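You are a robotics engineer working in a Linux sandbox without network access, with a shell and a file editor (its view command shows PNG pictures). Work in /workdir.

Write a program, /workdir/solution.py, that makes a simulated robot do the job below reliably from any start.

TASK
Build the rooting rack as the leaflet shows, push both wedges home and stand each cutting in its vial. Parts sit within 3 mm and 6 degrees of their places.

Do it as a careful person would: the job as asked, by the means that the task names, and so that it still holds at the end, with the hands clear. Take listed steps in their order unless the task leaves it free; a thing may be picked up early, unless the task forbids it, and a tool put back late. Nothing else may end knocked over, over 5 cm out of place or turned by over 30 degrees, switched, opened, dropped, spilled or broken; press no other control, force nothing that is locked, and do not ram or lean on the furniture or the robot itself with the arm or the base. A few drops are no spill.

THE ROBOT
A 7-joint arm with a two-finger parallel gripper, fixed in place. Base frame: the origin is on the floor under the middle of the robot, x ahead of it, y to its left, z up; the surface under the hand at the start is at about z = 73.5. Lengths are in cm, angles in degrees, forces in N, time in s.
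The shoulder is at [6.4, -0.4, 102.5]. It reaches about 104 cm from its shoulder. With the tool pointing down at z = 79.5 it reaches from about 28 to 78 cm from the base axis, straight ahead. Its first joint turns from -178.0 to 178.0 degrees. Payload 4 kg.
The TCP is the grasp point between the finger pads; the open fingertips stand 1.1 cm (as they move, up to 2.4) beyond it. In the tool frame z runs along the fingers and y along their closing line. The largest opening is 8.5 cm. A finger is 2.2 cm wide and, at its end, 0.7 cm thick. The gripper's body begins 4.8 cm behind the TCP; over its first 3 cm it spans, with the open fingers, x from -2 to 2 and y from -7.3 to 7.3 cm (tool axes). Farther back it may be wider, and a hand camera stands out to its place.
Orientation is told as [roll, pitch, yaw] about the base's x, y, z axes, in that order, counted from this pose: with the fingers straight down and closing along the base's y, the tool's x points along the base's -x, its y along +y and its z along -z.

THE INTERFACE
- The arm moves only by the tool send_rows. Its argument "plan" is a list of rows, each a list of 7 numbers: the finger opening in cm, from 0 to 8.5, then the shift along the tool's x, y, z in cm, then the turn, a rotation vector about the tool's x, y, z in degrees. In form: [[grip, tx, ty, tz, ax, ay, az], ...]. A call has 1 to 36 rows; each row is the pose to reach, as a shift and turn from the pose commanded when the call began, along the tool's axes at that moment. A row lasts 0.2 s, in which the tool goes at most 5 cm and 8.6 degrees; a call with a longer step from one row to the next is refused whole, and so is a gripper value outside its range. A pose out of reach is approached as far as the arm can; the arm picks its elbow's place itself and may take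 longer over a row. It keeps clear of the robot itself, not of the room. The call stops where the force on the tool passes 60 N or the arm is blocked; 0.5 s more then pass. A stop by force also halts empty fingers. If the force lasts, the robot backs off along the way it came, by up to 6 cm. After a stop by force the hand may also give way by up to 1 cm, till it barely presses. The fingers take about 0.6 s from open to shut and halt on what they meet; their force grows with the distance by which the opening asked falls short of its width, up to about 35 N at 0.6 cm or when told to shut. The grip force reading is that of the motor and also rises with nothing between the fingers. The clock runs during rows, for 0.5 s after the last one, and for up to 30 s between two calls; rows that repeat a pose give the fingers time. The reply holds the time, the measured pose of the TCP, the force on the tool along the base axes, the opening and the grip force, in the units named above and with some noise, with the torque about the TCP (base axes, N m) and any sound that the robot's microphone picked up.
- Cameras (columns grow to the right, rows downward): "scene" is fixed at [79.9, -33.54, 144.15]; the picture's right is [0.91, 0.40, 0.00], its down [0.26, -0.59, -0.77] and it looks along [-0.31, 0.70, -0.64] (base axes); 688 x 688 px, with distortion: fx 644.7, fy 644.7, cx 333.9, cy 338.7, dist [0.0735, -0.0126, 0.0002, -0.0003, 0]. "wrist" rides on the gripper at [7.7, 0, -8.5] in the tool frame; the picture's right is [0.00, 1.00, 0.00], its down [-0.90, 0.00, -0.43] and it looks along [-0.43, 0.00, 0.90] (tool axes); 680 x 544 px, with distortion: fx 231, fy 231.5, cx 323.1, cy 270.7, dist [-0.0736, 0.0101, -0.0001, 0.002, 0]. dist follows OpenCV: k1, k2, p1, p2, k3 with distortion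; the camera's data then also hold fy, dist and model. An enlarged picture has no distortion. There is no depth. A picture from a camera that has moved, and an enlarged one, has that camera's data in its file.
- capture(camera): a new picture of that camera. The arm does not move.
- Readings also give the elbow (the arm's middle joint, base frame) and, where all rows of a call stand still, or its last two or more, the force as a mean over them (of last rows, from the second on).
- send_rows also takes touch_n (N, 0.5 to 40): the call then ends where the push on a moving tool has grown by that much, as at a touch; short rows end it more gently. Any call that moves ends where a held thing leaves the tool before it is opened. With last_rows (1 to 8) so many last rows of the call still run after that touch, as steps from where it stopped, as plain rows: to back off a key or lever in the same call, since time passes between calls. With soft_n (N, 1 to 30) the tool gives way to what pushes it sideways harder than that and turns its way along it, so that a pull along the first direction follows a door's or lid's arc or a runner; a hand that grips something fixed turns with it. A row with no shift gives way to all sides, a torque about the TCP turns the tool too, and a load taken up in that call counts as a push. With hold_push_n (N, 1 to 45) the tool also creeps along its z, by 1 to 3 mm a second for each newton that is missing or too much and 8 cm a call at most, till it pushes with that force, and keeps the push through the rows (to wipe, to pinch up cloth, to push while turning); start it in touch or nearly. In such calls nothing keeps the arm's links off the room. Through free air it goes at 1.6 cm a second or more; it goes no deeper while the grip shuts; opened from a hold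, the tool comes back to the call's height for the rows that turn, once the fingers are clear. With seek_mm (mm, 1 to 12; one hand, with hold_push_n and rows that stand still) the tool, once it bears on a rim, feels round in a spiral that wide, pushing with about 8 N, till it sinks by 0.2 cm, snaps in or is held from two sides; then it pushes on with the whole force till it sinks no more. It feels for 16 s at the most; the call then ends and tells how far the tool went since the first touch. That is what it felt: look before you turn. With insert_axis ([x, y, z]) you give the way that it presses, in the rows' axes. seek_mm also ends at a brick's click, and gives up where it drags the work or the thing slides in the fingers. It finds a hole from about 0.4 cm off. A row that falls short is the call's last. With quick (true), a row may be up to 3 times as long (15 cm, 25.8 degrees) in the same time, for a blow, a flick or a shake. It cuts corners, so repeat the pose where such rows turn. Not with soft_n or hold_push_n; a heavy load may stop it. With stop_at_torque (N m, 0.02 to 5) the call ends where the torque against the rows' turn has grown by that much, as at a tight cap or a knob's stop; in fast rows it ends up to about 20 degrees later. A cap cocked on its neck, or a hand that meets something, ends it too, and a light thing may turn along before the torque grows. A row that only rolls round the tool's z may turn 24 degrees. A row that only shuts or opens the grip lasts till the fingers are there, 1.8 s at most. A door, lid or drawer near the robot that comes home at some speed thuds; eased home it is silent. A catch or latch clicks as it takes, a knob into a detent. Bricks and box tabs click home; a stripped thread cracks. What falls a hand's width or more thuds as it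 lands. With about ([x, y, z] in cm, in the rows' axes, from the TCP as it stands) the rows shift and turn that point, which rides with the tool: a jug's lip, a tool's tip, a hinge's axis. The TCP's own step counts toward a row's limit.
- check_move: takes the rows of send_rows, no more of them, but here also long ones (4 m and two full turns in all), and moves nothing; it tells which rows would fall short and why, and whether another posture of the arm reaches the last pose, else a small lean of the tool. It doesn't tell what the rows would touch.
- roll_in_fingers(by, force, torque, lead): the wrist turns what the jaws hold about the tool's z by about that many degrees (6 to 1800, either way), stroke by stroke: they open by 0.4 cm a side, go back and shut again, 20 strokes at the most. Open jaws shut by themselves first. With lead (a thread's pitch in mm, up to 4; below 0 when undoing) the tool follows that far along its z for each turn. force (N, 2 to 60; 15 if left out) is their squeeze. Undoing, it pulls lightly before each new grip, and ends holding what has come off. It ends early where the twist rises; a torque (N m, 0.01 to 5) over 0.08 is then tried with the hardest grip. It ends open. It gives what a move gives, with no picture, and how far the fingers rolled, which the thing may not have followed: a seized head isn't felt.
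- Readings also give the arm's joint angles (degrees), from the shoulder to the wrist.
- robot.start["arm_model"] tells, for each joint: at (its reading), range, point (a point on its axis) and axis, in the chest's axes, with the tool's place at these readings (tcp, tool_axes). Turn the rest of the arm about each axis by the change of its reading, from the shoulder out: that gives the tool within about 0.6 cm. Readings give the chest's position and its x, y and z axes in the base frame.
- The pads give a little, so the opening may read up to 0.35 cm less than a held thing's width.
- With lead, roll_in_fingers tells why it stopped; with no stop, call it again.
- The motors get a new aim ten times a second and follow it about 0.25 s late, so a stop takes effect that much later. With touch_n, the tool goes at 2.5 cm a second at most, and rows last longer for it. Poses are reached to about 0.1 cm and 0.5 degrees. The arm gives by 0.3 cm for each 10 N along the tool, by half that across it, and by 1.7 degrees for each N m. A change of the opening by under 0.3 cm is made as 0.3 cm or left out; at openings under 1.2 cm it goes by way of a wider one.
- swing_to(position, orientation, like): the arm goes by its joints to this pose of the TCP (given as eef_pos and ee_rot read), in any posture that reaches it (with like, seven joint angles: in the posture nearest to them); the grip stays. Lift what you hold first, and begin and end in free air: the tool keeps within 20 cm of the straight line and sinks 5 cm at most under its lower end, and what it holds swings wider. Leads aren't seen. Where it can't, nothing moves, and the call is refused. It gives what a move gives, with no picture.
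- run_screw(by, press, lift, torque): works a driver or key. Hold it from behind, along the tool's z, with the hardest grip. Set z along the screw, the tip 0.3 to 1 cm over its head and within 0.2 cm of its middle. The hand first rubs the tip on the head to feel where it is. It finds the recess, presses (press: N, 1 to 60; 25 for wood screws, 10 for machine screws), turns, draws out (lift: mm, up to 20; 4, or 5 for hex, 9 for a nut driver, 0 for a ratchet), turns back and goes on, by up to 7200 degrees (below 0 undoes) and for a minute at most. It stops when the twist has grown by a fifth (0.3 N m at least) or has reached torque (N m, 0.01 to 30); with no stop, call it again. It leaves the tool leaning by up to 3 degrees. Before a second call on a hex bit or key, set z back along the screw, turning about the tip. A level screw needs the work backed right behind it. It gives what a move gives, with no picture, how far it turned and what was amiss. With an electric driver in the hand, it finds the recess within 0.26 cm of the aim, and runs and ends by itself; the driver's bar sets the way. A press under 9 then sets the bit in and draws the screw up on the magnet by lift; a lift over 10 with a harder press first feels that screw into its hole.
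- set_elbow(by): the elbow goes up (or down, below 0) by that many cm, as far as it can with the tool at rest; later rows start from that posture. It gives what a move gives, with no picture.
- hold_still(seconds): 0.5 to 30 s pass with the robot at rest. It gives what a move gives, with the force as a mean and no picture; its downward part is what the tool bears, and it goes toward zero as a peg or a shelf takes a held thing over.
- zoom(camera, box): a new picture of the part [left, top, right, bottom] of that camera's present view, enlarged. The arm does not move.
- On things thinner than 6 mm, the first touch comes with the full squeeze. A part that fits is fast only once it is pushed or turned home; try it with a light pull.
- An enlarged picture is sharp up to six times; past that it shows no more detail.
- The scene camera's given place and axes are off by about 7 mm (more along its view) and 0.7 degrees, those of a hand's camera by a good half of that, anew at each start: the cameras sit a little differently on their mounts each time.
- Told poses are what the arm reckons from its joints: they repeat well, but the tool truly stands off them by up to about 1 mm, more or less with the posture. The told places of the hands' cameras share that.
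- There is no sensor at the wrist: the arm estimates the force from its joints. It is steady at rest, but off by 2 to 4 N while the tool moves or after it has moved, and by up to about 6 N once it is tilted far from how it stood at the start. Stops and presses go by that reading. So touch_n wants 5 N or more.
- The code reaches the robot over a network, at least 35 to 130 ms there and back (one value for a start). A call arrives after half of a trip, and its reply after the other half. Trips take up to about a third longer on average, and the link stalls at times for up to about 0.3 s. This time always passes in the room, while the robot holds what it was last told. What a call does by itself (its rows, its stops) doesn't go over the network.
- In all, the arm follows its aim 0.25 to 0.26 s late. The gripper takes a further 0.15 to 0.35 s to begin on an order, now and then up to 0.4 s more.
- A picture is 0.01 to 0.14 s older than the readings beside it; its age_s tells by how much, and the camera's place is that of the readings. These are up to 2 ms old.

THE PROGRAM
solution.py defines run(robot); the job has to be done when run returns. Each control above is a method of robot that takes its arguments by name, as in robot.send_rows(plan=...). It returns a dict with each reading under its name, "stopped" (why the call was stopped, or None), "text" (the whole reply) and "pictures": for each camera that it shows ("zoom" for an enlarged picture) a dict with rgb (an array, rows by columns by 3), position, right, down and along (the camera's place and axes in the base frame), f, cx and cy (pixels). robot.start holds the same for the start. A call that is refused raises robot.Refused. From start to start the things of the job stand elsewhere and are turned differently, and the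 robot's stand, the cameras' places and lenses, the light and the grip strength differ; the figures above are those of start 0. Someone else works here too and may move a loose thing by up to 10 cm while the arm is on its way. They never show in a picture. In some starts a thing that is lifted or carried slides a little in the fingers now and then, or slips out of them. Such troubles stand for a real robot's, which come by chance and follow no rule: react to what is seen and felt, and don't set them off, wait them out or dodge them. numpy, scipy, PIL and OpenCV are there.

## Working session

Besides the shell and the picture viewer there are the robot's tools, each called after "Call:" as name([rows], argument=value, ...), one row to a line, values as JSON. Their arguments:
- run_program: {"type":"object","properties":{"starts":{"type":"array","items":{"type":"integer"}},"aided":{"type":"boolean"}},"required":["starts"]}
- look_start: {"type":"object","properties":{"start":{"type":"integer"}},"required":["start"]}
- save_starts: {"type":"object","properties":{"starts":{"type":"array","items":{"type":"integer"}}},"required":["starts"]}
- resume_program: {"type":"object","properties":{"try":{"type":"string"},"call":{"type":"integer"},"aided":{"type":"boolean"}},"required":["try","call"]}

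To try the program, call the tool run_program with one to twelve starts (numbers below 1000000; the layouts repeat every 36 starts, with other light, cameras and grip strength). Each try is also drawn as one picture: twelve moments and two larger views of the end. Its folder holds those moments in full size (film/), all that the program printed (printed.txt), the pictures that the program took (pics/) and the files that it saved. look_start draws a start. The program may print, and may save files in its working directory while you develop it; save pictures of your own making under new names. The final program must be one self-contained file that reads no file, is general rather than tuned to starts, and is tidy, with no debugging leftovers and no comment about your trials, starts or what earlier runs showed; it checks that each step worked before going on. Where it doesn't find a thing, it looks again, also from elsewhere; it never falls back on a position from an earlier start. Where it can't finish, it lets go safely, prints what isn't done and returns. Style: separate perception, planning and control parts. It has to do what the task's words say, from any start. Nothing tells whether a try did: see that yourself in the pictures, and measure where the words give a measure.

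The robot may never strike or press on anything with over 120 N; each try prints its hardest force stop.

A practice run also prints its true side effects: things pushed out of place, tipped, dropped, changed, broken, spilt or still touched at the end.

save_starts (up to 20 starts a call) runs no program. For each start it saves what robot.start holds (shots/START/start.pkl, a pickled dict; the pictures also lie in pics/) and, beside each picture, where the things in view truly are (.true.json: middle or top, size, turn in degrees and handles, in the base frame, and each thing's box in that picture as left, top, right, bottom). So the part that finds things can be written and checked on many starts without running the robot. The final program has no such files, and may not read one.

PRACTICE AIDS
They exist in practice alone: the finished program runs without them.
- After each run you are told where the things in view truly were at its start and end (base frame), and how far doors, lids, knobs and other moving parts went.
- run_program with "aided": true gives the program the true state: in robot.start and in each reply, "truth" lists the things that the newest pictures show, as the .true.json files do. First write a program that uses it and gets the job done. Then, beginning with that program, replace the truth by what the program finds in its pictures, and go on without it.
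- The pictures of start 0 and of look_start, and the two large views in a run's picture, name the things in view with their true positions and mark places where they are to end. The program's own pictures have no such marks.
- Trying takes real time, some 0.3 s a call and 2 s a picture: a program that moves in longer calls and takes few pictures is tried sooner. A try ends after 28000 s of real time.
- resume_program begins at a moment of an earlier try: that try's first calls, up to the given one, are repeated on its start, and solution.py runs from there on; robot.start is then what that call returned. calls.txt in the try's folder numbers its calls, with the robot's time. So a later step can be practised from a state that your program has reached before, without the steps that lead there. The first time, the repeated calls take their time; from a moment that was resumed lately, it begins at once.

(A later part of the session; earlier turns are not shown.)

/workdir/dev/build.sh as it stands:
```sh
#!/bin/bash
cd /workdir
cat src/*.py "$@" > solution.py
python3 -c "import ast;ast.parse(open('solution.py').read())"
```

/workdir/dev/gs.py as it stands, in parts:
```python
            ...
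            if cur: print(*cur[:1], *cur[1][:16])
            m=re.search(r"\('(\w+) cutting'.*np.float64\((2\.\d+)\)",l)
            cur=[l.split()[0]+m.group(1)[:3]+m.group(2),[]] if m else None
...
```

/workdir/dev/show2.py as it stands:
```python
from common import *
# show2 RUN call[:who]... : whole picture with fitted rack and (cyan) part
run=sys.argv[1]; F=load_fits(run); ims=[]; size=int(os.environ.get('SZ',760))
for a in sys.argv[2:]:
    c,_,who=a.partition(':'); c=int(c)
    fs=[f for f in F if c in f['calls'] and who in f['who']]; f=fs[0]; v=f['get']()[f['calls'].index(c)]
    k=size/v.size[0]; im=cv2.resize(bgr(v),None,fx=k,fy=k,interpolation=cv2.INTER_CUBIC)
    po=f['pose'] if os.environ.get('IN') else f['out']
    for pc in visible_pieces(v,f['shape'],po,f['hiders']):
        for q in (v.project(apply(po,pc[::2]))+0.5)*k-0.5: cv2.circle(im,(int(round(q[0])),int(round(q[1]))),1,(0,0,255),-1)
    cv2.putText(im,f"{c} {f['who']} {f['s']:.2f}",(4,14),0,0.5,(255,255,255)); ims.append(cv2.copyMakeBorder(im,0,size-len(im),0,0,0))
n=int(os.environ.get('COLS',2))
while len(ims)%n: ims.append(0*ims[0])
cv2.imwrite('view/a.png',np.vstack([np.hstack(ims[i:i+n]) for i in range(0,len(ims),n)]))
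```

Call:
run_program(starts=[474,510,562,601,631,649,693,720,777,810,841,872])

```text
start 474: the program ran to its end; ended at 1849 s after 1069 calls; force stops 0; side effects: none; picture: runs/055_start474/film.png
truly, at the start (base frame, cm): side cheek middle [27.3, 50.0, 79.6], turned -45.0 degrees; locking wedge middle [24.6, 66.0, 74.1], turned -44.0 degrees; side cheek middle [59.1, 18.1, 79.6], turned -45.0 degrees; locking wedge middle [49.4, 11.2, 75.4], turned -102.0 degrees; top rail middle [29.8, 20.6, 76.1], turned -45.0 degrees; rooting vial middle [38.1, 25.5, 79.9], turned 130.0 degrees; tradescantia cutting middle [62.0, 2.4, 75.8], turned 135.0 degrees; rooting vial middle [27.3, 33.0, 79.9], turned -179.0 degrees; pothos cutting middle [59.5, -9.7, 75.7], turned 42.0 degrees; rooting vial middle [48.2, 38.1, 79.9], turned 32.0 degrees; coleus cutting middle [44.0, 2.7, 75.8], turned -100.0 degrees; rooting vial middle [41.1, 45.3, 79.9], turned 158.0 degrees; philodendron cutting middle [57.9, 8.4, 75.8], turned -63.0 degrees; slate sign middle [20.3, 58.4, 76.8], turned -45.0 degrees; rooting rack base middle [42.2, 33.0, 75.4], turned -45.0 degrees; work board middle [37.1, 27.9, 76.6], turned -45.0 degrees
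truly, at the end (base frame, cm): side cheek middle [32.3, 42.9, 80.2], turned -45.0 degrees; locking wedge middle [52.0, 23.3, 84.4], turned 135.0 degrees; side cheek middle [51.9, 23.4, 80.2], turned -45.0 degrees; locking wedge middle [32.1, 43.0, 84.4], turned -45.0 degrees; top rail middle [42.1, 33.1, 82.9], turned -45.0 degrees; rooting vial middle [44.4, 30.9, 80.7], turned 115.0 degrees; tradescantia cutting middle [35.3, 40.0, 87.8], turned -156.0 degrees; rooting vial middle [48.9, 26.4, 80.7], turned 136.0 degrees; pothos cutting middle [39.9, 35.4, 87.7], turned -149.0 degrees; rooting vial middle [39.9, 35.4, 80.7], turned 47.0 degrees; coleus cutting middle [44.3, 30.9, 87.7], turned -141.0 degrees; rooting vial middle [35.2, 39.9, 80.7], turned 173.0 degrees; philodendron cutting middle [48.9, 26.4, 87.8], turned -179.0 degrees; slate sign middle [39.6, 30.6, 77.2], turned -45.0 degrees; work board middle [37.1, 27.9, 76.6], turned -45.0 degrees; rooting rack base middle [42.1, 33.1, 75.4], turned -45.0 degrees
left wedge: it slipped out of the fingers
left wedge: the wedge is not where it was
right wedge: no wedge is to be had
right wedge: no wedge is to be had
right wedge: no wedge is to be had
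right wedge: no wedge is to be had
right wedge: the hand was held up
right wedge: the hand was held up
right wedge: the wedge lies otherwise than it seemed
right wedge: the wedge lies otherwise than it seemed
right wedge: the wedge does not sit in its place
right wedge: the hand was held up
right wedge: no wedge is to be had
Not done: nothing
calls 1062 real 2411 t 1848.5

start 510: the program ran to its end; ended at 1054 s after 720 calls; force stops 0; side effects: none; picture: runs/055_start510/film.png
truly, at the start (base frame, cm): side cheek middle [27.3, 50.0, 79.6], turned -45.0 degrees; locking wedge middle [24.6, 66.0, 74.1], turned -44.0 degrees; side cheek middle [59.1, 18.1, 79.6], turned -45.0 degrees; locking wedge middle [49.4, 11.2, 75.4], turned -102.0 degrees; top rail middle [29.8, 20.6, 76.1], turned -45.0 degrees; rooting vial middle [38.1, 25.5, 79.9], turned 130.0 degrees; tradescantia cutting middle [62.0, 2.4, 75.8], turned 135.0 degrees; rooting vial middle [27.3, 33.0, 79.9], turned -179.0 degrees; pothos cutting middle [59.5, -9.7, 75.7], turned 42.0 degrees; rooting vial middle [48.2, 38.1, 79.9], turned 32.0 degrees; coleus cutting middle [44.0, 2.7, 75.8], turned -100.0 degrees; rooting vial middle [41.1, 45.3, 79.9], turned 158.0 degrees; philodendron cutting middle [57.9, 8.4, 75.8], turned -63.0 degrees; slate sign middle [20.3, 58.4, 76.8], turned -45.0 degrees; work board middle [37.1, 27.9, 76.6], turned -45.0 degrees; rooting rack base middle [42.2, 33.0, 75.4], turned -45.0 degrees
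truly, at the end (base frame, cm): side cheek middle [32.5, 42.7, 80.2], turned -45.0 degrees; locking wedge middle [32.4, 42.9, 84.4], turned -45.0 degrees; side cheek middle [52.0, 23.3, 80.2], turned -45.0 degrees; locking wedge middle [52.2, 23.1, 84.4], turned 136.0 degrees; top rail middle [42.3, 33.0, 82.9], turned -45.0 degrees; rooting vial middle [44.5, 30.7, 80.7], turned 114.0 degrees; tradescantia cutting middle [35.5, 39.8, 87.8], turned -126.0 degrees; rooting vial middle [49.1, 26.2, 80.7], turned -180.0 degrees; pothos cutting middle [40.0, 35.3, 87.7], turned -148.0 degrees; rooting vial middle [39.9, 35.3, 80.7], turned 47.0 degrees; coleus cutting middle [44.6, 30.8, 87.7], turned -156.0 degrees; rooting vial middle [35.5, 39.8, 80.7], turned 143.0 degrees; philodendron cutting middle [49.2, 26.2, 87.8], turned -174.0 degrees; slate sign middle [39.8, 30.5, 77.2], turned -45.0 degrees; work board middle [37.1, 27.9, 76.6], turned -45.0 degrees; rooting rack base middle [42.2, 33.0, 75.4], turned -45.0 degrees
Not done: nothing
calls 717 real 1712 t 1054.3

start 562: the program ran to its end; ended at 1219 s after 817 calls; force stops 0; side effects: none; picture: runs/055_start562/film.png
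truly, at the start (base frame, cm): side cheek middle [34.4, 64.1, 79.6], turned -45.0 degrees; locking wedge middle [30.9, 60.3, 75.4], turned -48.0 degrees; side cheek middle [66.2, 32.3, 79.6], turned -45.0 degrees; locking wedge middle [41.8, 21.6, 75.4], turned 121.0 degrees; top rail middle [36.9, 34.8, 76.1], turned -45.0 degrees; rooting vial middle [10.0, 59.0, 79.9], turned -46.0 degrees; tradescantia cutting middle [71.4, 29.8, 75.8], turned -50.0 degrees; rooting vial middle [12.2, 64.9, 79.9], turned -58.0 degrees; pothos cutting middle [74.2, 21.2, 75.8], turned 153.0 degrees; rooting vial middle [31.9, 73.3, 79.9], turned -125.0 degrees; coleus cutting middle [45.2, 38.1, 75.8], turned 77.0 degrees; rooting vial middle [23.9, 69.2, 79.9], turned -128.0 degrees; philodendron cutting middle [67.0, 7.3, 75.8], turned -103.0 degrees; slate sign middle [27.3, 72.6, 76.8], turned -45.0 degrees; work board middle [44.1, 42.0, 76.6], turned -45.0 degrees; rooting rack base middle [49.3, 47.1, 75.4], turned -45.0 degrees
truly, at the end (base frame, cm): side cheek middle [59.0, 37.4, 80.2], turned 135.0 degrees; locking wedge middle [59.1, 37.3, 84.4], turned 135.0 degrees; side cheek middle [39.5, 57.0, 80.2], turned -45.0 degrees; locking wedge middle [39.3, 57.1, 84.4], turned -45.0 degrees; top rail middle [49.2, 47.2, 82.9], turned -45.0 degrees; rooting vial middle [56.0, 40.4, 80.7], turned -140.0 degrees; tradescantia cutting middle [42.5, 54.0, 87.8], turned 174.0 degrees; rooting vial middle [46.9, 49.5, 80.7], turned -118.0 degrees; pothos cutting middle [46.9, 49.5, 87.7], turned -149.0 degrees; rooting vial middle [51.5, 44.9, 80.7], turned -152.0 degrees; coleus cutting middle [51.5, 44.9, 87.7], turned 155.0 degrees; rooting vial middle [42.5, 54.0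, 80.7], turned -142.0 degrees; philodendron cutting middle [56.0, 40.4, 87.8], turned -163.0 degrees; slate sign middle [46.8, 44.7, 77.2], turned -45.0 degrees; work board middle [44.1, 42.0, 76.6], turned -45.0 degrees; rooting rack base middle [49.2, 47.2, 75.4], turned -45.0 degrees
left cheek: it slipped out of the fingers
right cheek: the cheek is not where it was
vial 2: the vial is not where it was
Not done: nothing
calls 817 real 1816 t 1218.5

start 601: the program ran to its end; ended at 1236 s after 890 calls; force stops 0; side effects: none; picture: runs/055_start601/film.png
truly, at the start (base frame, cm): side cheek middle [57.0, -34.4, 79.6], turned -135.0 degrees; locking wedge middle [64.3, -18.4, 75.4], turned 35.0 degrees; side cheek middle [25.2, -66.2, 79.6], turned -135.0 degrees; locking wedge middle [52.6, -48.8, 75.4], turned -164.0 degrees; top rail middle [27.7, -36.9, 76.1], turned -135.0 degrees; rooting vial middle [38.0, -38.0, 79.9], turned -111.0 degrees; tradescantia cutting middle [14.2, -70.5, 75.8], turned -91.0 degrees; rooting vial middle [44.5, -14.6, 79.9], turned -133.0 degrees; pothos cutting middle [-2.7, -63.5, 75.8], turned 83.0 degrees; rooting vial middle [32.8, -40.7, 79.9], turned 59.0 degrees; coleus cutting middle [22.9, -72.2, 75.8], turned -163.0 degrees; rooting vial middle [57.6, -27.2, 79.9], turned -118.0 degrees; philodendron cutting middle [17.4, -56.0, 75.8], turned 125.0 degrees; slate sign middle [65.5, -27.3, 76.8], turned -135.0 degrees; work board middle [34.9, -44.1, 76.6], turned -135.0 degrees; rooting rack base middle [40.0, -49.3, 75.4], turned -135.0 degrees
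truly, at the end (base frame, cm): side cheek middle [49.8, -39.6, 80.2], turned -135.0 degrees; locking wedge middle [30.1, -59.2, 84.4], turned 45.0 degrees; side cheek middle [30.2, -59.1, 80.2], turned -135.0 degrees; locking wedge middle [49.9, -39.4, 84.4], turned -135.0 degrees; top rail middle [40.0, -49.3, 82.9], turned -135.0 degrees; rooting vial middle [46.8, -42.6, 80.7], turned -126.0 degrees; tradescantia cutting middle [46.8, -42.6, 87.8], turned -20.0 degrees; rooting vial middle [33.2, -56.1, 80.7], turned 137.0 degrees; pothos cutting middle [42.2, -47.1, 87.7], turned 107.0 degrees; rooting vial middle [42.2, -47.0, 80.7], turned 30.0 degrees; coleus cutting middle [37.7, -51.6, 87.7], turned 114.0 degrees; rooting vial middle [37.7, -51.6, 80.7], turned -117.0 degrees; philodendron cutting middle [33.2, -56.1, 87.8], turned 107.0 degrees; slate sign middle [37.6, -46.8, 77.2], turned -135.0 degrees; work board middle [34.9, -44.1, 76.6], turned -135.0 degrees; rooting rack base middle [40.0, -49.3, 75.4], turned -135.0 degrees
green cutting: the green cutting has slid in the fingers
red cutting: the red cutting has slid in the fingers
red cutting: the red cutting has slid in the fingers
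Not done: nothing
calls 890 real 1833 t 1235.6

start 631: the program ran to its end; ended at 878 s after 640 calls; force stops 0; side effects: none; picture: runs/055_start631/film.png
truly, at the start (base frame, cm): side cheek middle [60.6, -37.9, 79.6], turned -135.0 degrees; locking wedge middle [61.2, -33.8, 75.4], turned -68.0 degrees; side cheek middle [28.7, -69.8, 79.6], turned -135.0 degrees; locking wedge middle [32.9, -48.2, 75.4], turned 32.0 degrees; top rail middle [31.2, -40.4, 76.1], turned -135.0 degrees; rooting vial middle [47.3, -18.3, 79.9], turned 71.0 degrees; tradescantia cutting middle [21.0, -79.4, 75.8], turned 166.0 degrees; rooting vial middle [49.1, -28.6, 79.9], turned -73.0 degrees; pothos cutting middle [43.2, -41.6, 75.8], turned 139.0 degrees; rooting vial middle [66.0, -16.3, 79.9], turned 20.0 degrees; coleus cutting middle [11.3, -67.8, 75.8], turned -43.0 degrees; rooting vial middle [55.9, -52.2, 79.9], turned 132.0 degrees; philodendron cutting middle [5.7, -63.6, 75.8], turned 155.0 degrees; slate sign middle [69.0, -30.9, 76.8], turned -135.0 degrees; work board middle [38.5, -47.7, 76.6], turned -135.0 degrees; rooting rack base middle [43.6, -52.8, 75.4], turned -135.0 degrees
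truly, at the end (base frame, cm): side cheek middle [53.4, -43.0, 80.2], turned -135.0 degrees; locking wedge middle [53.5, -42.9, 84.4], turned -135.0 degrees; side cheek middle [33.9, -62.6, 80.2], turned -135.0 degrees; locking wedge middle [33.7, -62.7, 84.4], turned 45.0 degrees; top rail middle [43.7, -52.8, 82.9], turned -135.0 degrees; rooting vial middle [41.4, -55.1, 80.7], turned 87.0 degrees; tradescantia cutting middle [50.4, -46.0, 87.8], turned 24.0 degrees; rooting vial middle [45.9, -50.5, 80.7], turned -58.0 degrees; pothos cutting middle [45.9, -50.6, 87.7], turned 106.0 degrees; rooting vial middle [36.9, -59.6, 80.7], turned 5.0 degrees; coleus cutting middle [41.4, -55.1, 87.7], turned 64.0 degrees; rooting vial middle [50.4, -46.0, 80.7], turned 116.0 degrees; philodendron cutting middle [36.9, -59.6, 87.8], turned 54.0 degrees; slate sign middle [41.1, -50.3, 77.2], turned -135.0 degrees; work board middle [38.5, -47.7, 76.6], turned -135.0 degrees; rooting rack base middle [43.6, -52.8, 75.4], turned -135.0 degrees
Not done: nothing
calls 640 real 1438 t 878.0

start 649: the program ran to its end; ended at 1058 s after 712 calls; force stops 0; side effects: none; picture: runs/055_start649/film.png
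truly, at the start (base frame, cm): side cheek middle [54.6, 6.0, 79.6], turned -90.0 degrees; locking wedge middle [51.6, 18.6, 75.4], turned -178.0 degrees; side cheek middle [54.7, -39.0, 79.6], turned -90.0 degrees; locking wedge middle [56.2, -42.7, 75.4], turned -164.0 degrees; top rail middle [35.7, -16.5, 76.1], turned -90.0 degrees; rooting vial middle [31.1, 11.1, 79.9], turned -141.0 degrees; tradescantia cutting middle [34.7, -45.6, 75.7], turned 115.0 degrees; rooting vial middle [45.4, 23.7, 79.9], turned 136.0 degrees; pothos cutting middle [39.1, -58.0, 75.7], turned 22.0 degrees; rooting vial middle [69.1, 13.8, 74.9], turned 89.0 degrees; coleus cutting middle [46.9, -55.7, 75.8], turned -86.0 degrees; rooting vial middle [42.4, -17.2, 79.9], turned -109.0 degrees; philodendron cutting middle [50.2, -48.3, 75.8], turned -1.0 degrees; slate sign middle [55.6, 17.0, 76.8], turned -90.0 degrees; rooting rack base middle [53.2, -16.5, 75.4], turned -90.0 degrees; work board middle [45.9, -16.5, 76.6], turned -90.0 degrees
truly, at the end (base frame, cm): side cheek middle [53.2, -2.7, 80.2], turned -90.0 degrees; locking wedge middle [53.2, -2.5, 84.4], turned -90.0 degrees; side cheek middle [53.2, -30.3, 80.2], turned -90.0 degrees; locking wedge middle [53.2, -30.5, 84.4], turned 90.0 degrees; top rail middle [53.2, -16.5, 82.9], turned -90.0 degrees; rooting vial middle [53.2, -13.3, 80.7], turned -138.0 degrees; tradescantia cutting middle [53.2, -6.9, 87.8], turned 171.0 degrees; rooting vial middle [53.2, -19.7, 80.7], turned 135.0 degrees; pothos cutting middle [53.3, -13.3, 87.7], turned 151.0 degrees; rooting vial middle [53.3, -26.1, 80.7], turned -76.0 degrees; coleus cutting middle [53.3, -19.7, 87.7], turned 123.0 degrees; rooting vial middle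 [53.2, -6.9, 80.7], turned -78.0 degrees; philodendron cutting middle [53.2, -26.1, 87.8], turned 107.0 degrees; slate sign middle [49.7, -16.4, 77.2], turned -90.0 degrees; work board middle [45.9, -16.5, 76.6], turned -90.0 degrees; rooting rack base middle [53.2, -16.5, 75.4], turned -90.0 degrees
right cheek: the cheek has slid in the fingers
vial 3: the vial lies otherwise than it seemed
Not done: nothing
calls 710 real 1806 t 1058.2

start 693: the program ran to its end; ended at 1111 s after 739 calls; force stops 0; side effects: none; picture: runs/055_start693/film.png
truly, at the start (base frame, cm): side cheek middle [59.6, 21.0, 79.6], turned -90.0 degrees; locking wedge middle [47.2, 5.2, 75.4], turned 37.0 degrees; side cheek middle [59.7, -24.0, 79.6], turned -90.0 degrees; locking wedge middle [39.9, -36.4, 75.4], turned -162.0 degrees; top rail middle [40.7, -1.5, 76.1], turned -90.0 degrees; rooting vial middle [42.3, 37.9, 79.9], turned 75.0 degrees; tradescantia cutting middle [54.9, -38.2, 75.8], turned 158.0 degrees; rooting vial middle [74.4, 26.2, 74.9], turned -88.0 degrees; pothos cutting middle [48.2, -3.7, 75.8], turned 3.0 degrees; rooting vial middle [47.8, 24.4, 79.9], turned 89.0 degrees; coleus cutting middle [51.7, -29.2, 75.8], turned 123.0 degrees; rooting vial middle [66.5, 10.3, 79.9], turned 4.0 degrees; philodendron cutting middle [45.5, -41.4, 75.8], turned -95.0 degrees; slate sign middle [60.6, 32.0, 76.8], turned -90.0 degrees; work board middle [50.9, -1.5, 76.6], turned -90.0 degrees; rooting rack base middle [58.2, -1.5, 75.4], turned -90.0 degrees
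truly, at the end (base frame, cm): side cheek middle [58.2, 12.3, 80.2], turned -90.0 degrees; locking wedge middle [58.2, 12.5, 84.4], turned -90.0 degrees; side cheek middle [58.2, -15.3, 80.2], turned -90.0 degrees; locking wedge middle [58.2, -15.6, 84.4], turned 90.0 degrees; top rail middle [58.2, -1.5, 82.9], turned -90.0 degrees; rooting vial middle [58.2, -4.7, 80.7], turned -15.0 degrees; tradescantia cutting middle [58.2, 8.1, 87.8], turned -171.0 degrees; rooting vial middle [58.2, -11.1, 80.7], turned 150.0 degrees; pothos cutting middle [58.2, 1.7, 87.7], turned 136.0 degrees; rooting vial middle [58.2, 1.7, 80.7], turned 89.0 degrees; coleus cutting middle [58.2, -4.7, 87.7], turned 174.0 degrees; rooting vial middle [58.2, 8.1, 80.7], turned -11.0 degrees; philodendron cutting middle [58.2, -11.2, 87.8], turned 136.0 degrees; slate sign middle [54.7, -1.5, 77.2], turned -90.0 degrees; work board middle [50.9, -1.5, 76.6], turned -90.0 degrees; rooting rack base middle [58.2, -1.5, 75.4], turned -90.0 degrees
vial 3: the vial lies otherwise than it seemed
vial 3: the vial is not where it was
Not done: nothing
calls 738 real 1821 t 1110.7

start 720: the program ran to its end; ended at 1056 s after 697 calls; force stops 0; side effects: none; picture: runs/055_start720/film.png
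truly, at the start (base frame, cm): side cheek middle [37.9, 60.6, 79.6], turned -45.0 degrees; locking wedge middle [26.0, 53.2, 75.4], turned -36.0 degrees; side cheek middle [69.8, 28.7, 79.6], turned -45.0 degrees; locking wedge middle [34.3, 49.9, 75.4], turned -43.0 degrees; top rail middle [40.4, 31.2, 76.1], turned -45.0 degrees; rooting vial middle [28.7, 66.8, 79.9], turned -136.0 degrees; tradescantia cutting middle [75.2, 24.7, 75.8], turned -2.0 degrees; rooting vial middle [36.1, 83.1, 74.9], turned 136.0 degrees; pothos cutting middle [45.0, 38.3, 75.8], turned 13.0 degrees; rooting vial middle [21.6, 69.7, 79.9], turned -154.0 degrees; coleus cutting middle [64.0, 1.5, 75.8], turned 114.0 degrees; rooting vial middle [18.3, 51.0, 79.9], turned -27.0 degrees; philodendron cutting middle [73.7, 8.9, 75.8], turned -62.0 degrees; slate sign middle [30.9, 69.0, 76.8], turned -45.0 degrees
truly, at the end (base frame, cm): side cheek middle [43.1, 53.4, 80.2], turned -45.0 degrees; locking wedge middle [62.7, 33.7, 84.4], turned 135.0 degrees; side cheek middle [62.6, 33.8, 80.2], turned -45.0 degrees; locking wedge middle [42.9, 53.5, 84.4], turned -45.0 degrees; top rail middle [52.8, 43.6, 82.9], turned -45.0 degrees; rooting vial middle [55.1, 41.3, 80.7], turned 179.0 degrees; tradescantia cutting middle [46.0, 50.3, 87.8], turned 84.0 degrees; rooting vial middle [59.6, 36.8, 80.7], turned 0.0 degrees; pothos cutting middle [50.5, 45.8, 87.7], turned 150.0 degrees; rooting vial middle [50.6, 45.9, 80.7], turned 157.0 degrees; coleus cutting middle [55.1, 41.3, 87.7], turned -145.0 degrees; rooting vial middle [46.1, 50.4, 80.7], turned -26.0 degrees; philodendron cutting middle [59.6, 36.7, 87.8], turned 151.0 degrees; slate sign middle [50.3, 41.0, 77.2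], turned -45.0 degrees; work board middle [47.7, 38.5, 76.6], turned -45.0 degrees; rooting rack base middle [52.8, 43.6, 75.4], turned -45.0 degrees
vial 4: the vial lies otherwise than it seemed
vial 4: the vial is not where it was
Not done: nothing
calls 697 real 1738 t 1055.8

start 777: the program ran to its end; ended at 971 s after 681 calls; force stops 0; side effects: none; picture: runs/055_start777/film.png
truly, at the start (base frame, cm): side cheek middle [27.3, 57.0, 79.6], turned -45.0 degrees; locking wedge middle [12.6, 53.0, 75.4], turned -153.0 degrees; side cheek middle [59.1, 25.2, 79.6], turned -45.0 degrees; locking wedge middle [33.4, 37.3, 75.4], turned 88.0 degrees; top rail middle [29.8, 27.7, 76.1], turned -45.0 degrees; rooting vial middle [39.3, 29.0, 79.9], turned -20.0 degrees; tradescantia cutting middle [62.8, 9.6, 75.8], turned 136.0 degrees; rooting vial middle [31.0, 73.3, 74.9], turned 134.0 degrees; pothos cutting middle [53.6, 0.1, 75.8], turned -33.0 degrees; rooting vial middle [25.2, 51.1, 79.9], turned 141.0 degrees; coleus cutting middle [45.4, 18.7, 75.8], turned -20.0 degrees; rooting vial middle [17.3, 62.1, 79.9], turned -7.0 degrees; philodendron cutting middle [62.0, 1.1, 75.8], turned 146.0 degrees; slate sign middle [20.3, 65.5, 76.8], turned -45.0 degrees; work board middle [37.1, 34.9, 76.6], turned -45.0 degrees; rooting rack base middle [42.2, 40.1, 75.4], turned -45.0 degrees
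truly, at the end (base frame, cm): side cheek middle [32.4, 49.8, 80.2], turned -45.0 degrees; locking wedge middle [52.1, 30.2, 84.4], turned 135.0 degrees; side cheek middle [52.0, 30.4, 80.2], turned -45.0 degrees; locking wedge middle [32.3, 50.0, 84.4], turned -45.0 degrees; top rail middle [42.2, 40.1, 82.9], turned -45.0 degrees; rooting vial middle [40.0, 42.4, 80.7], turned 10.0 degrees; tradescantia cutting middle [35.5, 46.9, 87.8], turned -126.0 degrees; rooting vial middle [49.0, 33.3, 80.7], turned 21.0 degrees; pothos cutting middle [39.9, 42.4, 87.7], turned -138.0 degrees; rooting vial middle [35.5, 46.9, 80.7], turned 141.0 degrees; coleus cutting middle [44.4, 37.8, 87.7], turned 40.0 degrees; rooting vial middle [44.5, 37.9, 80.7], turned -7.0 degrees; philodendron cutting middle [49.0, 33.4, 87.8], turned -149.0 degrees; slate sign middle [39.7, 37.6, 77.2], turned -45.0 degrees; work board middle [37.1, 34.9, 76.6], turned -45.0 degrees; rooting rack base middle [42.2, 40.1, 75.4], turned -45.0 degrees
vial 3: the vial lies otherwise than it seemed
Not done: nothing
calls 681 real 1646 t 970.7

start 810: the program ran to its end; ended at 1099 s after 797 calls; force stops 0; side effects: none; picture: runs/055_start810/film.png
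truly, at the start (base frame, cm): side cheek middle [34.4, 50.0, 79.6], turned -45.0 degrees; locking wedge middle [39.2, 28.1, 75.4], turned -168.0 degrees; side cheek middle [66.2, 18.1, 79.6], turned -45.0 degrees; locking wedge middle [72.4, 0.7, 75.4], turned -4.0 degrees; top rail middle [36.9, 20.6, 76.1], turned -45.0 degrees; rooting vial middle [6.4, 44.0, 79.9], turned -117.0 degrees; tradescantia cutting middle [54.4, -3.2, 75.6], turned -48.0 degrees; rooting vial middle [44.5, 25.5, 79.9], turned 49.0 degrees; pothos cutting middle [49.9, 2.8, 75.8], turned 47.0 degrees; rooting vial middle [17.9, 35.6, 79.9], turned -155.0 degrees; coleus cutting middle [64.6, 9.4, 75.8], turned 179.0 degrees; rooting vial middle [21.8, 58.5, 79.9], turned 70.0 degrees; philodendron cutting middle [71.5, 11.4, 75.8], turned -140.0 degrees; slate sign middle [27.3, 58.4, 76.8], turned -45.0 degrees; work board middle [44.1, 27.9, 76.6], turned -45.0 degrees; rooting rack base middle [49.3, 33.0, 75.4], turned -45.0 degrees
truly, at the end (base frame, cm): side cheek middle [39.5, 42.8, 80.2], turned -45.0 degrees; locking wedge middle [39.4, 43.0, 84.4], turned -45.0 degrees; side cheek middle [59.1, 23.3, 80.2], turned -45.0 degrees; locking wedge middle [59.3, 23.2, 84.4], turned 135.0 degrees; top rail middle [49.4, 33.1, 82.9], turned -45.0 degrees; rooting vial middle [56.1, 26.4, 80.7], turned -117.0 degrees; tradescantia cutting middle [42.5, 39.8, 87.8], turned 80.0 degrees; rooting vial middle [47.1, 35.3, 80.7], turned -11.0 degrees; pothos cutting middle [47.1, 35.3, 87.7], turned -179.0 degrees; rooting vial middle [42.5, 39.8, 80.7], turned 160.0 degrees; coleus cutting middle [51.7, 30.8, 87.7], turned -138.0 degrees; rooting vial middle [51.6, 30.8, 80.7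], turned -5.0 degrees; philodendron cutting middle [56.2, 26.3, 87.8], turned -156.0 degrees; slate sign middle [46.8, 30.6, 77.2], turned -45.0 degrees; work board middle [44.2, 27.9, 76.6], turned -45.0 degrees; rooting rack base middle [49.3, 33.1, 75.4], turned -45.0 degrees
vial 1: the vial does not sit in its place
Not done: nothing
calls 797 real 1764 t 1098.8

start 841: the program ran to its end; ended at 901 s after 659 calls; force stops 0; side effects: none; picture: runs/055_start841/film.png
truly, at the start (base frame, cm): side cheek middle [59.6, 16.0, 79.6], turned -90.0 degrees; locking wedge middle [48.7, -3.5, 75.4], turned -58.0 degrees; side cheek middle [59.7, -29.0, 79.6], turned -90.0 degrees; locking wedge middle [66.1, -26.1, 75.4], turned -69.0 degrees; top rail middle [40.7, -6.5, 76.1], turned -90.0 degrees; rooting vial middle [56.0, 26.8, 79.9], turned 14.0 degrees; tradescantia cutting middle [48.2, -16.1, 75.8], turned 158.0 degrees; rooting vial middle [54.9, 21.1, 79.9], turned 23.0 degrees; pothos cutting middle [61.0, -33.6, 75.8], turned -73.0 degrees; rooting vial middle [48.9, 5.0, 79.9], turned -30.0 degrees; coleus cutting middle [47.7, -25.4, 75.8], turned 165.0 degrees; rooting vial middle [52.7, 35.4, 79.9], turned 59.0 degrees; philodendron cutting middle [55.2, -39.8, 75.8], turned -162.0 degrees; slate sign middle [60.6, 27.0, 76.8], turned -90.0 degrees; work board middle [50.9, -6.5, 76.6], turned -90.0 degrees; rooting rack base middle [58.2, -6.5, 75.4], turned -90.0 degrees
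truly, at the end (base frame, cm): side cheek middle [58.1, 7.3, 80.2], turned -90.0 degrees; locking wedge middle [58.1, 7.5, 84.4], turned -90.0 degrees; side cheek middle [58.2, -20.3, 80.2], turned -90.0 degrees; locking wedge middle [58.2, -20.5, 84.4], turned 90.0 degrees; top rail middle [58.1, -6.5, 82.9], turned -90.0 degrees; rooting vial middle [58.2, -16.1, 80.7], turned 29.0 degrees; tradescantia cutting middle [58.1, 3.1, 87.8], turned -171.0 degrees; rooting vial middle [58.1, -3.3, 80.7], turned -22.0 degrees; pothos cutting middle [58.1, -3.4, 87.7], turned 136.0 degrees; rooting vial middle [58.1, 3.1, 80.7], turned -15.0 degrees; coleus cutting middle [58.2, -9.8, 87.7], turned 159.0 degrees; rooting vial middle [58.2, -9.7, 80.7], turned 44.0 degrees; philodendron cutting middle [58.2, -16.1, 87.8], turned 151.0 degrees; slate sign middle [54.7, -6.5, 77.2], turned -90.0 degrees; work board middle [50.9, -6.5, 76.6], turned -90.0 degrees; rooting rack base middle [58.2, -6.5, 75.4], turned -90.0 degrees
Not done: nothing
calls 659 real 1533 t 900.8

start 872: the program ran to its end; ended at 1274 s after 822 calls; force stops 0; side effects: none; picture: runs/055_start872/film.png
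truly, at the start (base frame, cm): side cheek middle [34.4, 57.0, 79.6], turned -45.0 degrees; locking wedge middle [19.1, 67.5, 75.4], turned -67.0 degrees; side cheek middle [66.2, 25.2, 79.6], turned -45.0 degrees; locking wedge middle [60.1, 38.9, 75.4], turned 136.0 degrees; top rail middle [36.9, 27.7, 76.1], turned -45.0 degrees; rooting vial middle [38.4, 38.4, 79.9], turned -109.0 degrees; tradescantia cutting middle [72.1, 29.7, 75.7], turned -141.0 degrees; rooting vial middle [23.9, 51.9, 79.9], turned 102.0 degrees; pothos cutting middle [61.0, 23.8, 76.1], turned 27.0 degrees; rooting vial middle [42.1, 30.7, 79.9], turned -12.0 degrees; coleus cutting middle [74.1, 19.6, 75.8], turned -115.0 degrees; rooting vial middle [16.0, 59.8, 79.9], turned 180.0 degrees; philodendron cutting middle [74.1, 8.7, 75.8], turned 119.0 degrees; slate sign middle [27.3, 65.5, 76.8], turned -45.0 degrees
truly, at the end (base frame, cm): side cheek middle [38.7, 51.0, 80.2], turned -44.0 degrees; locking wedge middle [38.5, 51.1, 84.4], turned -44.0 degrees; side cheek middle [58.4, 31.6, 80.2], turned -44.0 degrees; locking wedge middle [58.6, 31.5, 84.4], turned 136.0 degrees; top rail middle [48.6, 41.3, 82.9], turned -44.0 degrees; rooting vial middle [41.7, 48.0, 80.7], turned -93.0 degrees; tradescantia cutting middle [41.7, 48.0, 87.8], turned -106.0 degrees; rooting vial middle [46.3, 43.6, 80.7], turned 58.0 degrees; pothos cutting middle [46.2, 43.5, 87.7], turned -22.0 degrees; rooting vial middle [50.8, 39.0, 80.7], turned -13.0 degrees; coleus cutting middle [50.8, 39.1, 87.7], turned -143.0 degrees; rooting vial middle [55.4, 34.6, 80.7], turned 96.0 degrees; philodendron cutting middle [55.5, 34.6, 87.8], turned -160.0 degrees; slate sign middle [46.1, 38.7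, 77.2], turned -44.0 degrees; work board middle [44.1, 34.9, 76.6], turned -45.0 degrees; rooting rack base middle [48.5, 41.3, 75.4], turned -44.0 degrees
top rail: it slipped out of the fingers
Not done: nothing
calls 818 real 1853 t 1273.7
```

```bash
cd /workdir && grep "PLAN\|PRINT\|found\|SEATED\|heard" runs/055_start474/log.txt | sed 's/array//g; s/np.float64//g; s/  */ /g' | cut -c1-150 | sed -n 18,90p
```

```text
#171 SEATED top rail [0.04 0.22]
#172 PLAN left wedge ('wedge', ([-35.72, 9.93, -0.3 ]), '>', ([-39.23, -6.29, 0.6 ]), False, (4.4), 0, 0, (4.2))
#194 PLAN left wedge ('wedge', ([-39.23, -6.29, 0.6 ]), '>', ([-39.68, -5.45, 2.2 ]), False, (2.0), 40, 50, (10.5))
#208 swing n0 t341 [-38.3 -7.46 15.17] F [-0.3 -1.3 -0.2] g 0.96 0.1 the held thing left the tool; the commanded pose is now the measured o heard: thu
#208 PRINT left wedge: it slipped out of the fingers
#230 found wedge (([-34.72, 0. , 0. ]), ([0., 0., 1.])) 0.48
#230 PLAN nudge wedge [-34.72 0. 0. ] [-5.3 -0.07 0. ]
#234 PRINT left wedge: the wedge is not where it was
#254 found wedge (([-34.65, 0.43, 0. ]), ([0., 0., 1.])) 0.49
#254 PLAN nudge wedge [ 20.54 -10.29 0. ] [-2.1 3.17 0. ]
#284 found wedge (([19.23, -7.64, 0. ]), ([0., 0., 1.])) 0.7
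#284 PLAN left wedge ('wedge', ([19.23, -7.64, 0. ]), '>', ([-15.7, 0. , 9. ]), True, (1.2), 0, 0, (1.0))
#318 SEATED left wedge [1.72 0. ]
#330 SEATED left wedge [0.02 0.06]
#330 PLAN right wedge None
#330 PRINT right wedge: no wedge is to be had
#350 found wedge (([-34.7 , -0.04, 0. ]), ([0., 0., 1.])) 0.46
#350 PLAN right wedge None
#350 PRINT right wedge: no wedge is to be had
#370 found wedge (([-34.65, 0.41, 0. ]), ([0., 0., 1.])) 0.5
#370 PLAN right wedge None
#370 PRINT right wedge: no wedge is to be had
#390 found wedge (([-34.84, 1.36, 0.6 ]), ([-0.02, -1. , 0. ])) 0.48
#390 PLAN right wedge None
#390 PRINT right wedge: no wedge is to be had
#410 found wedge (([-34.72, 0.02, 0. ]), ([0., 0., 1.])) 0.48
#410 PLAN nudge wedge [-34.72 0.02 0. ] [-5.3 0.06 0. ]
#418 PRINT right wedge: the hand was held up
#419 PLAN nudge wedge [-34.41 0.76 0. ] [-5.3 0.17 0. ]
#427 PRINT right wedge: the hand was held up
#428 PLAN nudge wedge [-34.77 0.27 0. ] [-5.3 0. 0. ]
#435 PRINT right wedge: the wedge lies otherwise than it seemed
#436 PLAN nudge wedge [-34.95 2. 0. ] [-0.05 5.3 0. ]
#440 PRINT right wedge: the wedge lies otherwise than it seemed
#441 PLAN nudge wedge [-36.5 1.88 0. ] [-0.03 5.3 0. ]
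#471 found wedge (([-35.55, -1.78, 0. ]), ([0., 0., 1.])) 0.5
#471 PLAN right wedge ('wedge', ([-35.55, -1.78, 0. ]), '>', ([15.7, 0. , 9. ]), True, (1.2), 0, 0, (2.1))
#505 SEATED right wedge False
#505 PRINT right wedge: the wedge does not sit in its place
#525 found wedge (([22.08, -5.05, 0.6 ]), ([0.01, 1. , 0. ])) 0.77
#525 PLAN nudge wedge [22.08 -5.05 0.6 ] [1.08 2.03 0. ]
#555 found wedge (([22.66, -3.98, 0.6 ]), ([0.28, 0.96, 0. ])) 0.74
#555 PLAN right wedge ('wedge', ([22.66, -3.98, 0.6 ]), '>', ([-39.23, -6.29, 0.6 ]), False, (4.4), 0, 0, (7.2))
#563 PRINT right wedge: the hand was held up
#564 PLAN right wedge None
#564 PRINT right wedge: no wedge is to be had
#584 found wedge (([22.67, -3.98, 0.6 ]), ([0.28, 0.96, 0. ])) 0.71
#584 PLAN right wedge ('wedge', ([22.67, -3.98, 0.6 ]), '>', ([-39.48, -6.64, 0.6 ]), False, (4.4), 0, 0, (9.1))
#606 PLAN right wedge ('wedge', ([-39.48, -6.64, 0.6 ]), '>', ([-40. , -5.36, 2.2 ]), False, (2.0), 30, 60, (10.2))
#620 REFUSED swing_to it found no way there; nothing moved
#631 PLAN right wedge ('wedge', ([-40. , -5.36, 2.2 ]), '>', ([15.7, 0. , 9. ]), True, (1.2), 50, 40, (4.2))
#632 REFUSED swing_to it found no way there; nothing moved
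#633 REFUSED swing_to it found no way there; nothing moved
#634 REFUSED swing_to it found no way there; nothing moved
#635 REFUSED swing_to it found no way there; nothing moved
#646 REFUSED swing_to it found no way there; nothing moved
#646 REFUSED swing_to it found no way there; nothing moved
#672 SEATED right wedge [1.65 0.49]
#685 SEATED right wedge [0.02 0.03]
#696 SEATED left wedge [0.01 0.1 ]
#696 PLAN vial 1 ('vial', ([-9.5 , 7.98, 0. ]), '>', ([-9.83, 0.06, 0.8 ]), True, (2.8), 0, 0, (0.1))
#727 SEATED vial 1 [0.04 0.17]
#728 PLAN vial 2 ('vial', ([0.61, 7.88, 0. ]), '>', ([-3.43, 0.08, 0.8 ]), True, (2.8), 0, 0, (0.1))
#760 SEATED vial 2 [0.06 0.33]
#761 PLAN vial 3 ('vial', ([ 2.41, -8.16, 0. ]), '>', ([2.97, 0.11, 0.8 ]), True, (2.8), 0, 0, (0.1))
#792 SEATED vial 3 [0.03 0.11]
#793 PLAN vial 4 ('vial', ([-10.51, -10.54, 0. ]), '>', ([9.37, 0.13, 0.8 ]), True, (2.8), 0, 0, (0.1))
#827 SEATED vial 4 [0.05 0.18]
#828 PLAN purple cutting ('purple cutting', ([35.62, -9.18, 1.48]), '>', ([ 12.74, -16.18, 1.55]), False, (2.45), 10, 12, (3.4))
#852 PLAN purple cutting ('purple cutting', ([ 12.74, -16.18, 1.55]), '>', ([-9.83, 0.06, 11.8 ]), True, (2.9), 36, 60, (4.9))
#894 SEATED purple cutting [0.02 0.01]
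#895 PLAN green cutting ('green cutting', ([ 41.01, -17.78, 1.77]), '>', ([-3.43, 0.08, 11.8 ]), True, (2.9), 37, 70, (8.7))
#933 SEATED green cutting [0.04 0.06]
```

View /workdir/runs/055_start474/film.png

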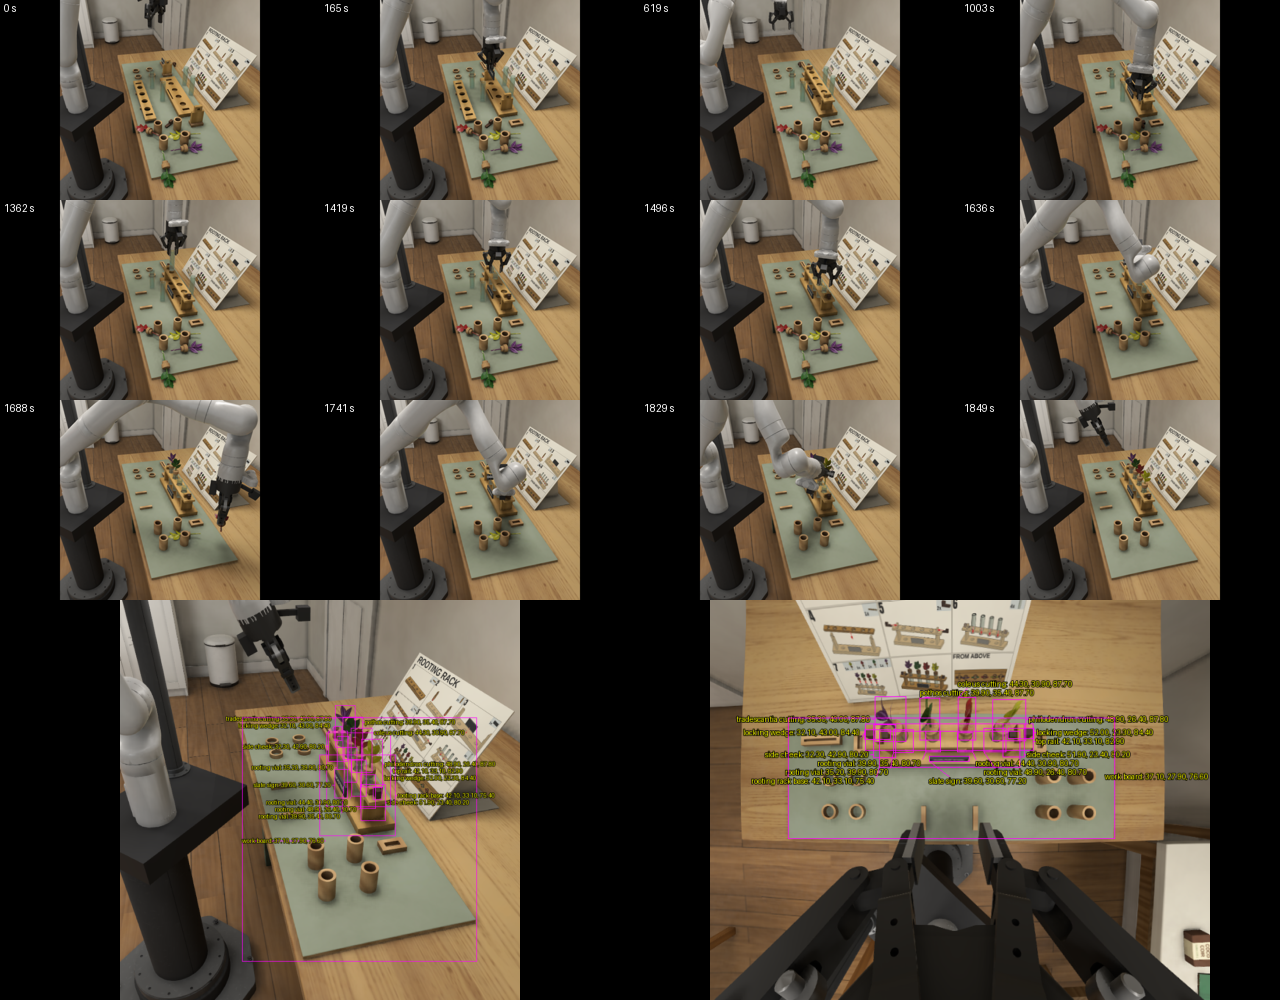

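```bash
cd /workdir && dev/build.sh && dev/lg 055_start474 200 208; dev/lg 055_start474 471 505 | grep -v "send_\|swing" | head -40; SZ=400 COLS=3 dev/py dev/show2.py 055_start474 233 414 476 479 487 492
```

```text
#200 send_ n5 {'touch_n': 8.0} t326 [-39.3 -5.13 5.24] F [ 1.2 -1.5 0.1] g 3.19 0.1 
#202 fit confirm WEDGE [201, 202] [-0.02 0.06 0. 0. -0. -0.13] s0.66 at [-39.29 -6.33 0.6 ]
#202 fit confirm WEDGE [201, 202] [-0.02 0.06 0. -0. -0. -0.13] s0.66 at [-39.29 -6.33 0.6 ]
#202 fit confirm WEDGE [201, 202] [-0.02 0.06 -0. -0. -0. -0.1 ] s0.67 at [-39.29 -6.33 0.6 ]
#203 send_ n2 {'touch_n': 8.0} t328 [-39.26 -5.23 2.74] F [1.1 0.1 0.4] g 3.19 0.1 
#204 send_ n2 t329 [-39.26 -5.21 2.78] F [1.1 0.2 0.8] g 1.99 33.8 
#205 send_ n4 t331 [-39.28 -5.26 4.3 ] F [ 1.8 -0.9 -1.5] g 1.99 33.8 
#206 send_ n4 t332 [-39.36 -5.27 15.29] F [ 1.6 -0.6 -3. ] g 1.99 33.6 
#207 swing n0 t335 [-26.25 2.77 25.34] F [-0.3 -0.7 -0.5] g 1.99 33.5 
#208 swing n0 t341 [-38.3 -7.46 15.17] F [-0.3 -1.3 -0.2] g 0.96 0.1 the held thing left the tool; the commanded pose is now the measured o heard: thud
#208 PRINT left wedge: it slipped out of the fingers
#471 found wedge (([-35.55, -1.78, 0. ]), ([0., 0., 1.])) 0.5
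#471 fit near WEDGE [455, 457, 459, 461] [ 0.53 1.38 -0.86 -11.11 2.51 -2.18] s0.19 at [-36. 8.25 -0.86]
#471 PLAN right wedge ('wedge', ([-35.55, -1.78, 0. ]), '>', ([15.7, 0. , 9. ]), True, (1.2), 0, 0, (2.1))
#475 fit confirm WEDGE [474, 475] [-0.25 0.16 0. 0. 0. -0.76] s0.54 at [-35.47 -1.5 0. ]
#475 fit confirm WEDGE [474, 475] [-0.08 0.16 0. 0. 0. -0.72] s0.53 at [-35.42 -1.67 0. ]
#475 fit confirm WEDGE [474, 475] [-0.25 0.16 0. 0. 0. -0.69] s0.56 at [-35.46 -1.5 0. ]
#478 fit confirm WEDGE [477, 478] [ 0.16 -0.01 0. 0. 0. -0.05] s0.55 at [-35.45 -1.66 0. ]
#478 fit confirm WEDGE [477, 478] [ 0.16 -0.01 0. 0. 0. -0.03] s0.55 at [-35.45 -1.66 0. ]
#478 fit confirm WEDGE [477, 478] [ 0.16 -0.01 0. 0. 0. -0.05] s0.55 at [-35.45 -1.66 0. ]
#488 held WEDGE [485, 486, 488] [ 0. 0.01 0. 0. 0.06 -0.01] s0.38 at [16.64 0.03 12.48]
#493 held WEDGE [490, 491, 493] [-0.02 -0.01 -0.11 0.02 1.93 -0.02] s0.42 at [17.45 -0.03 9.31]
#499 held WEDGE [496, 497, 499] [ 0.03 0.02 0.02 -0. 0.04 -0. ] s0.33 at [15.75 -0.02 9.03]
#505 fit check_seated WEDGE [502, 503, 505] [ 0.01 0. 0. -0.01 0.01 -0.01] s0.12 at [15.69 -0. 9. ]
#505 fit check_seated WEDGE [502, 503, 505] [ 0.16 0.01 0. -0.23 0.47 -0.31] s0.18 at [15.54 -0.01 9. ]
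#505 SEATED right wedge False
#505 PRINT right wedge: the wedge does not sit in its placeTraceback (most recent call last):
  File "/workdir/dev/show2.py", line 6, in <module>
    fs=[f for f in F if c in f['calls'] and who in f['who']]; f=fs[0]; v=f['get']()[f['calls'].index(c)]
                                                                ~~^^^
IndexError: list index out of range
```

View /workdir/view/a.png

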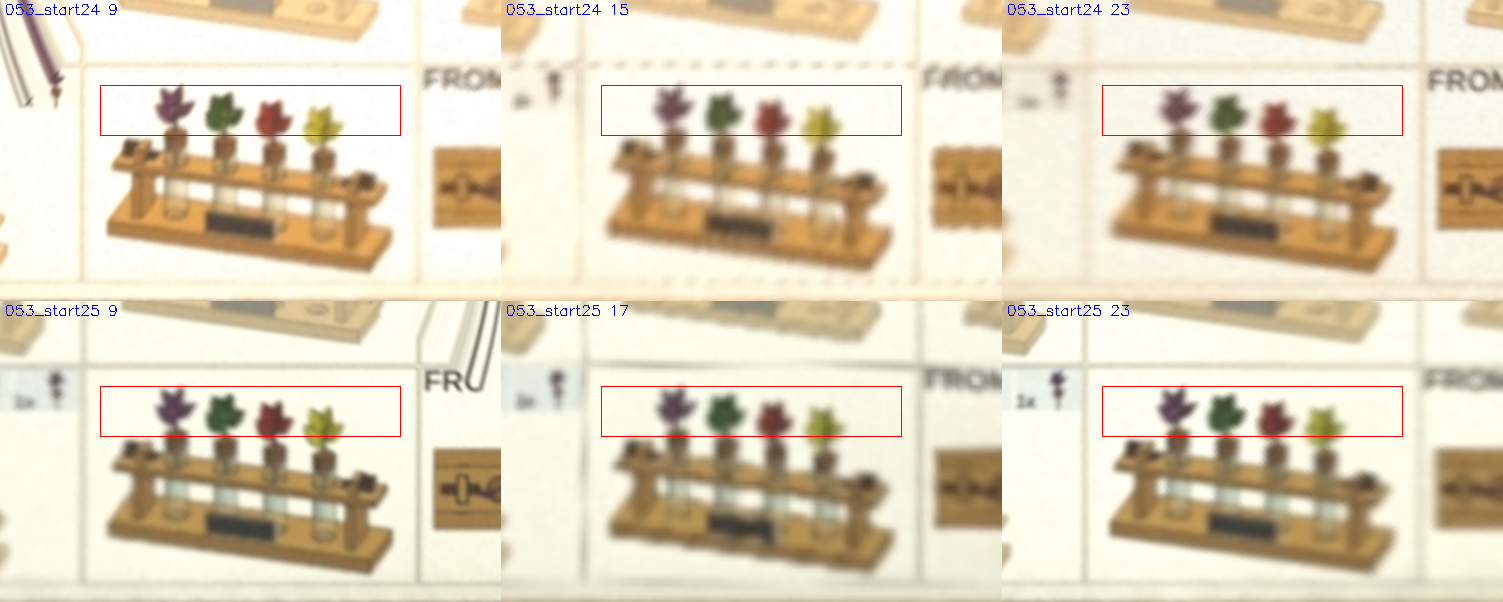

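```bash
cd /workdir && dev/lg 055_start474 231 234 | grep fit | head -2; dev/lg 055_start474 411 418 | grep fit | cut -c1-60; SZ=400 COLS=3 dev/py dev/show2.py 055_start474 234 475 478 488 493 499
```

```text
#234 fit confirm WEDGE [233, 234] [0.04 0.72 0. 0. 0. 0.42] s0.29 at [-34.69 0.73 0. ]
#234 fit confirm WEDGE [233, 234] [ 0.05 0. 0. 0. 0. -0.91] s0.23 at [-34.67 -0.01 0. ]
#414 fit confirm WEDGE [413, 414] [ 0.14 0.76 0. 0. 0. -1.13
#414 fit confirm WEDGE [413, 414] [-0.04 -0. 0. 0. 0. -0.1 ]
#414 fit confirm WEDGE [413, 414] [ 0.15 0.76 0. 0. 0. -1.49
#417 fit confirm WEDGE [416, 417] [ 0.16 0.02 0. 0. 0. -0.11
#417 fit confirm WEDGE [416, 417] [ 0.15 0.01 0. 0. 0. -0.04
#417 fit confirm WEDGE [416, 417] [ 0.14 -0.18 0. 0. 0. 3.21
```

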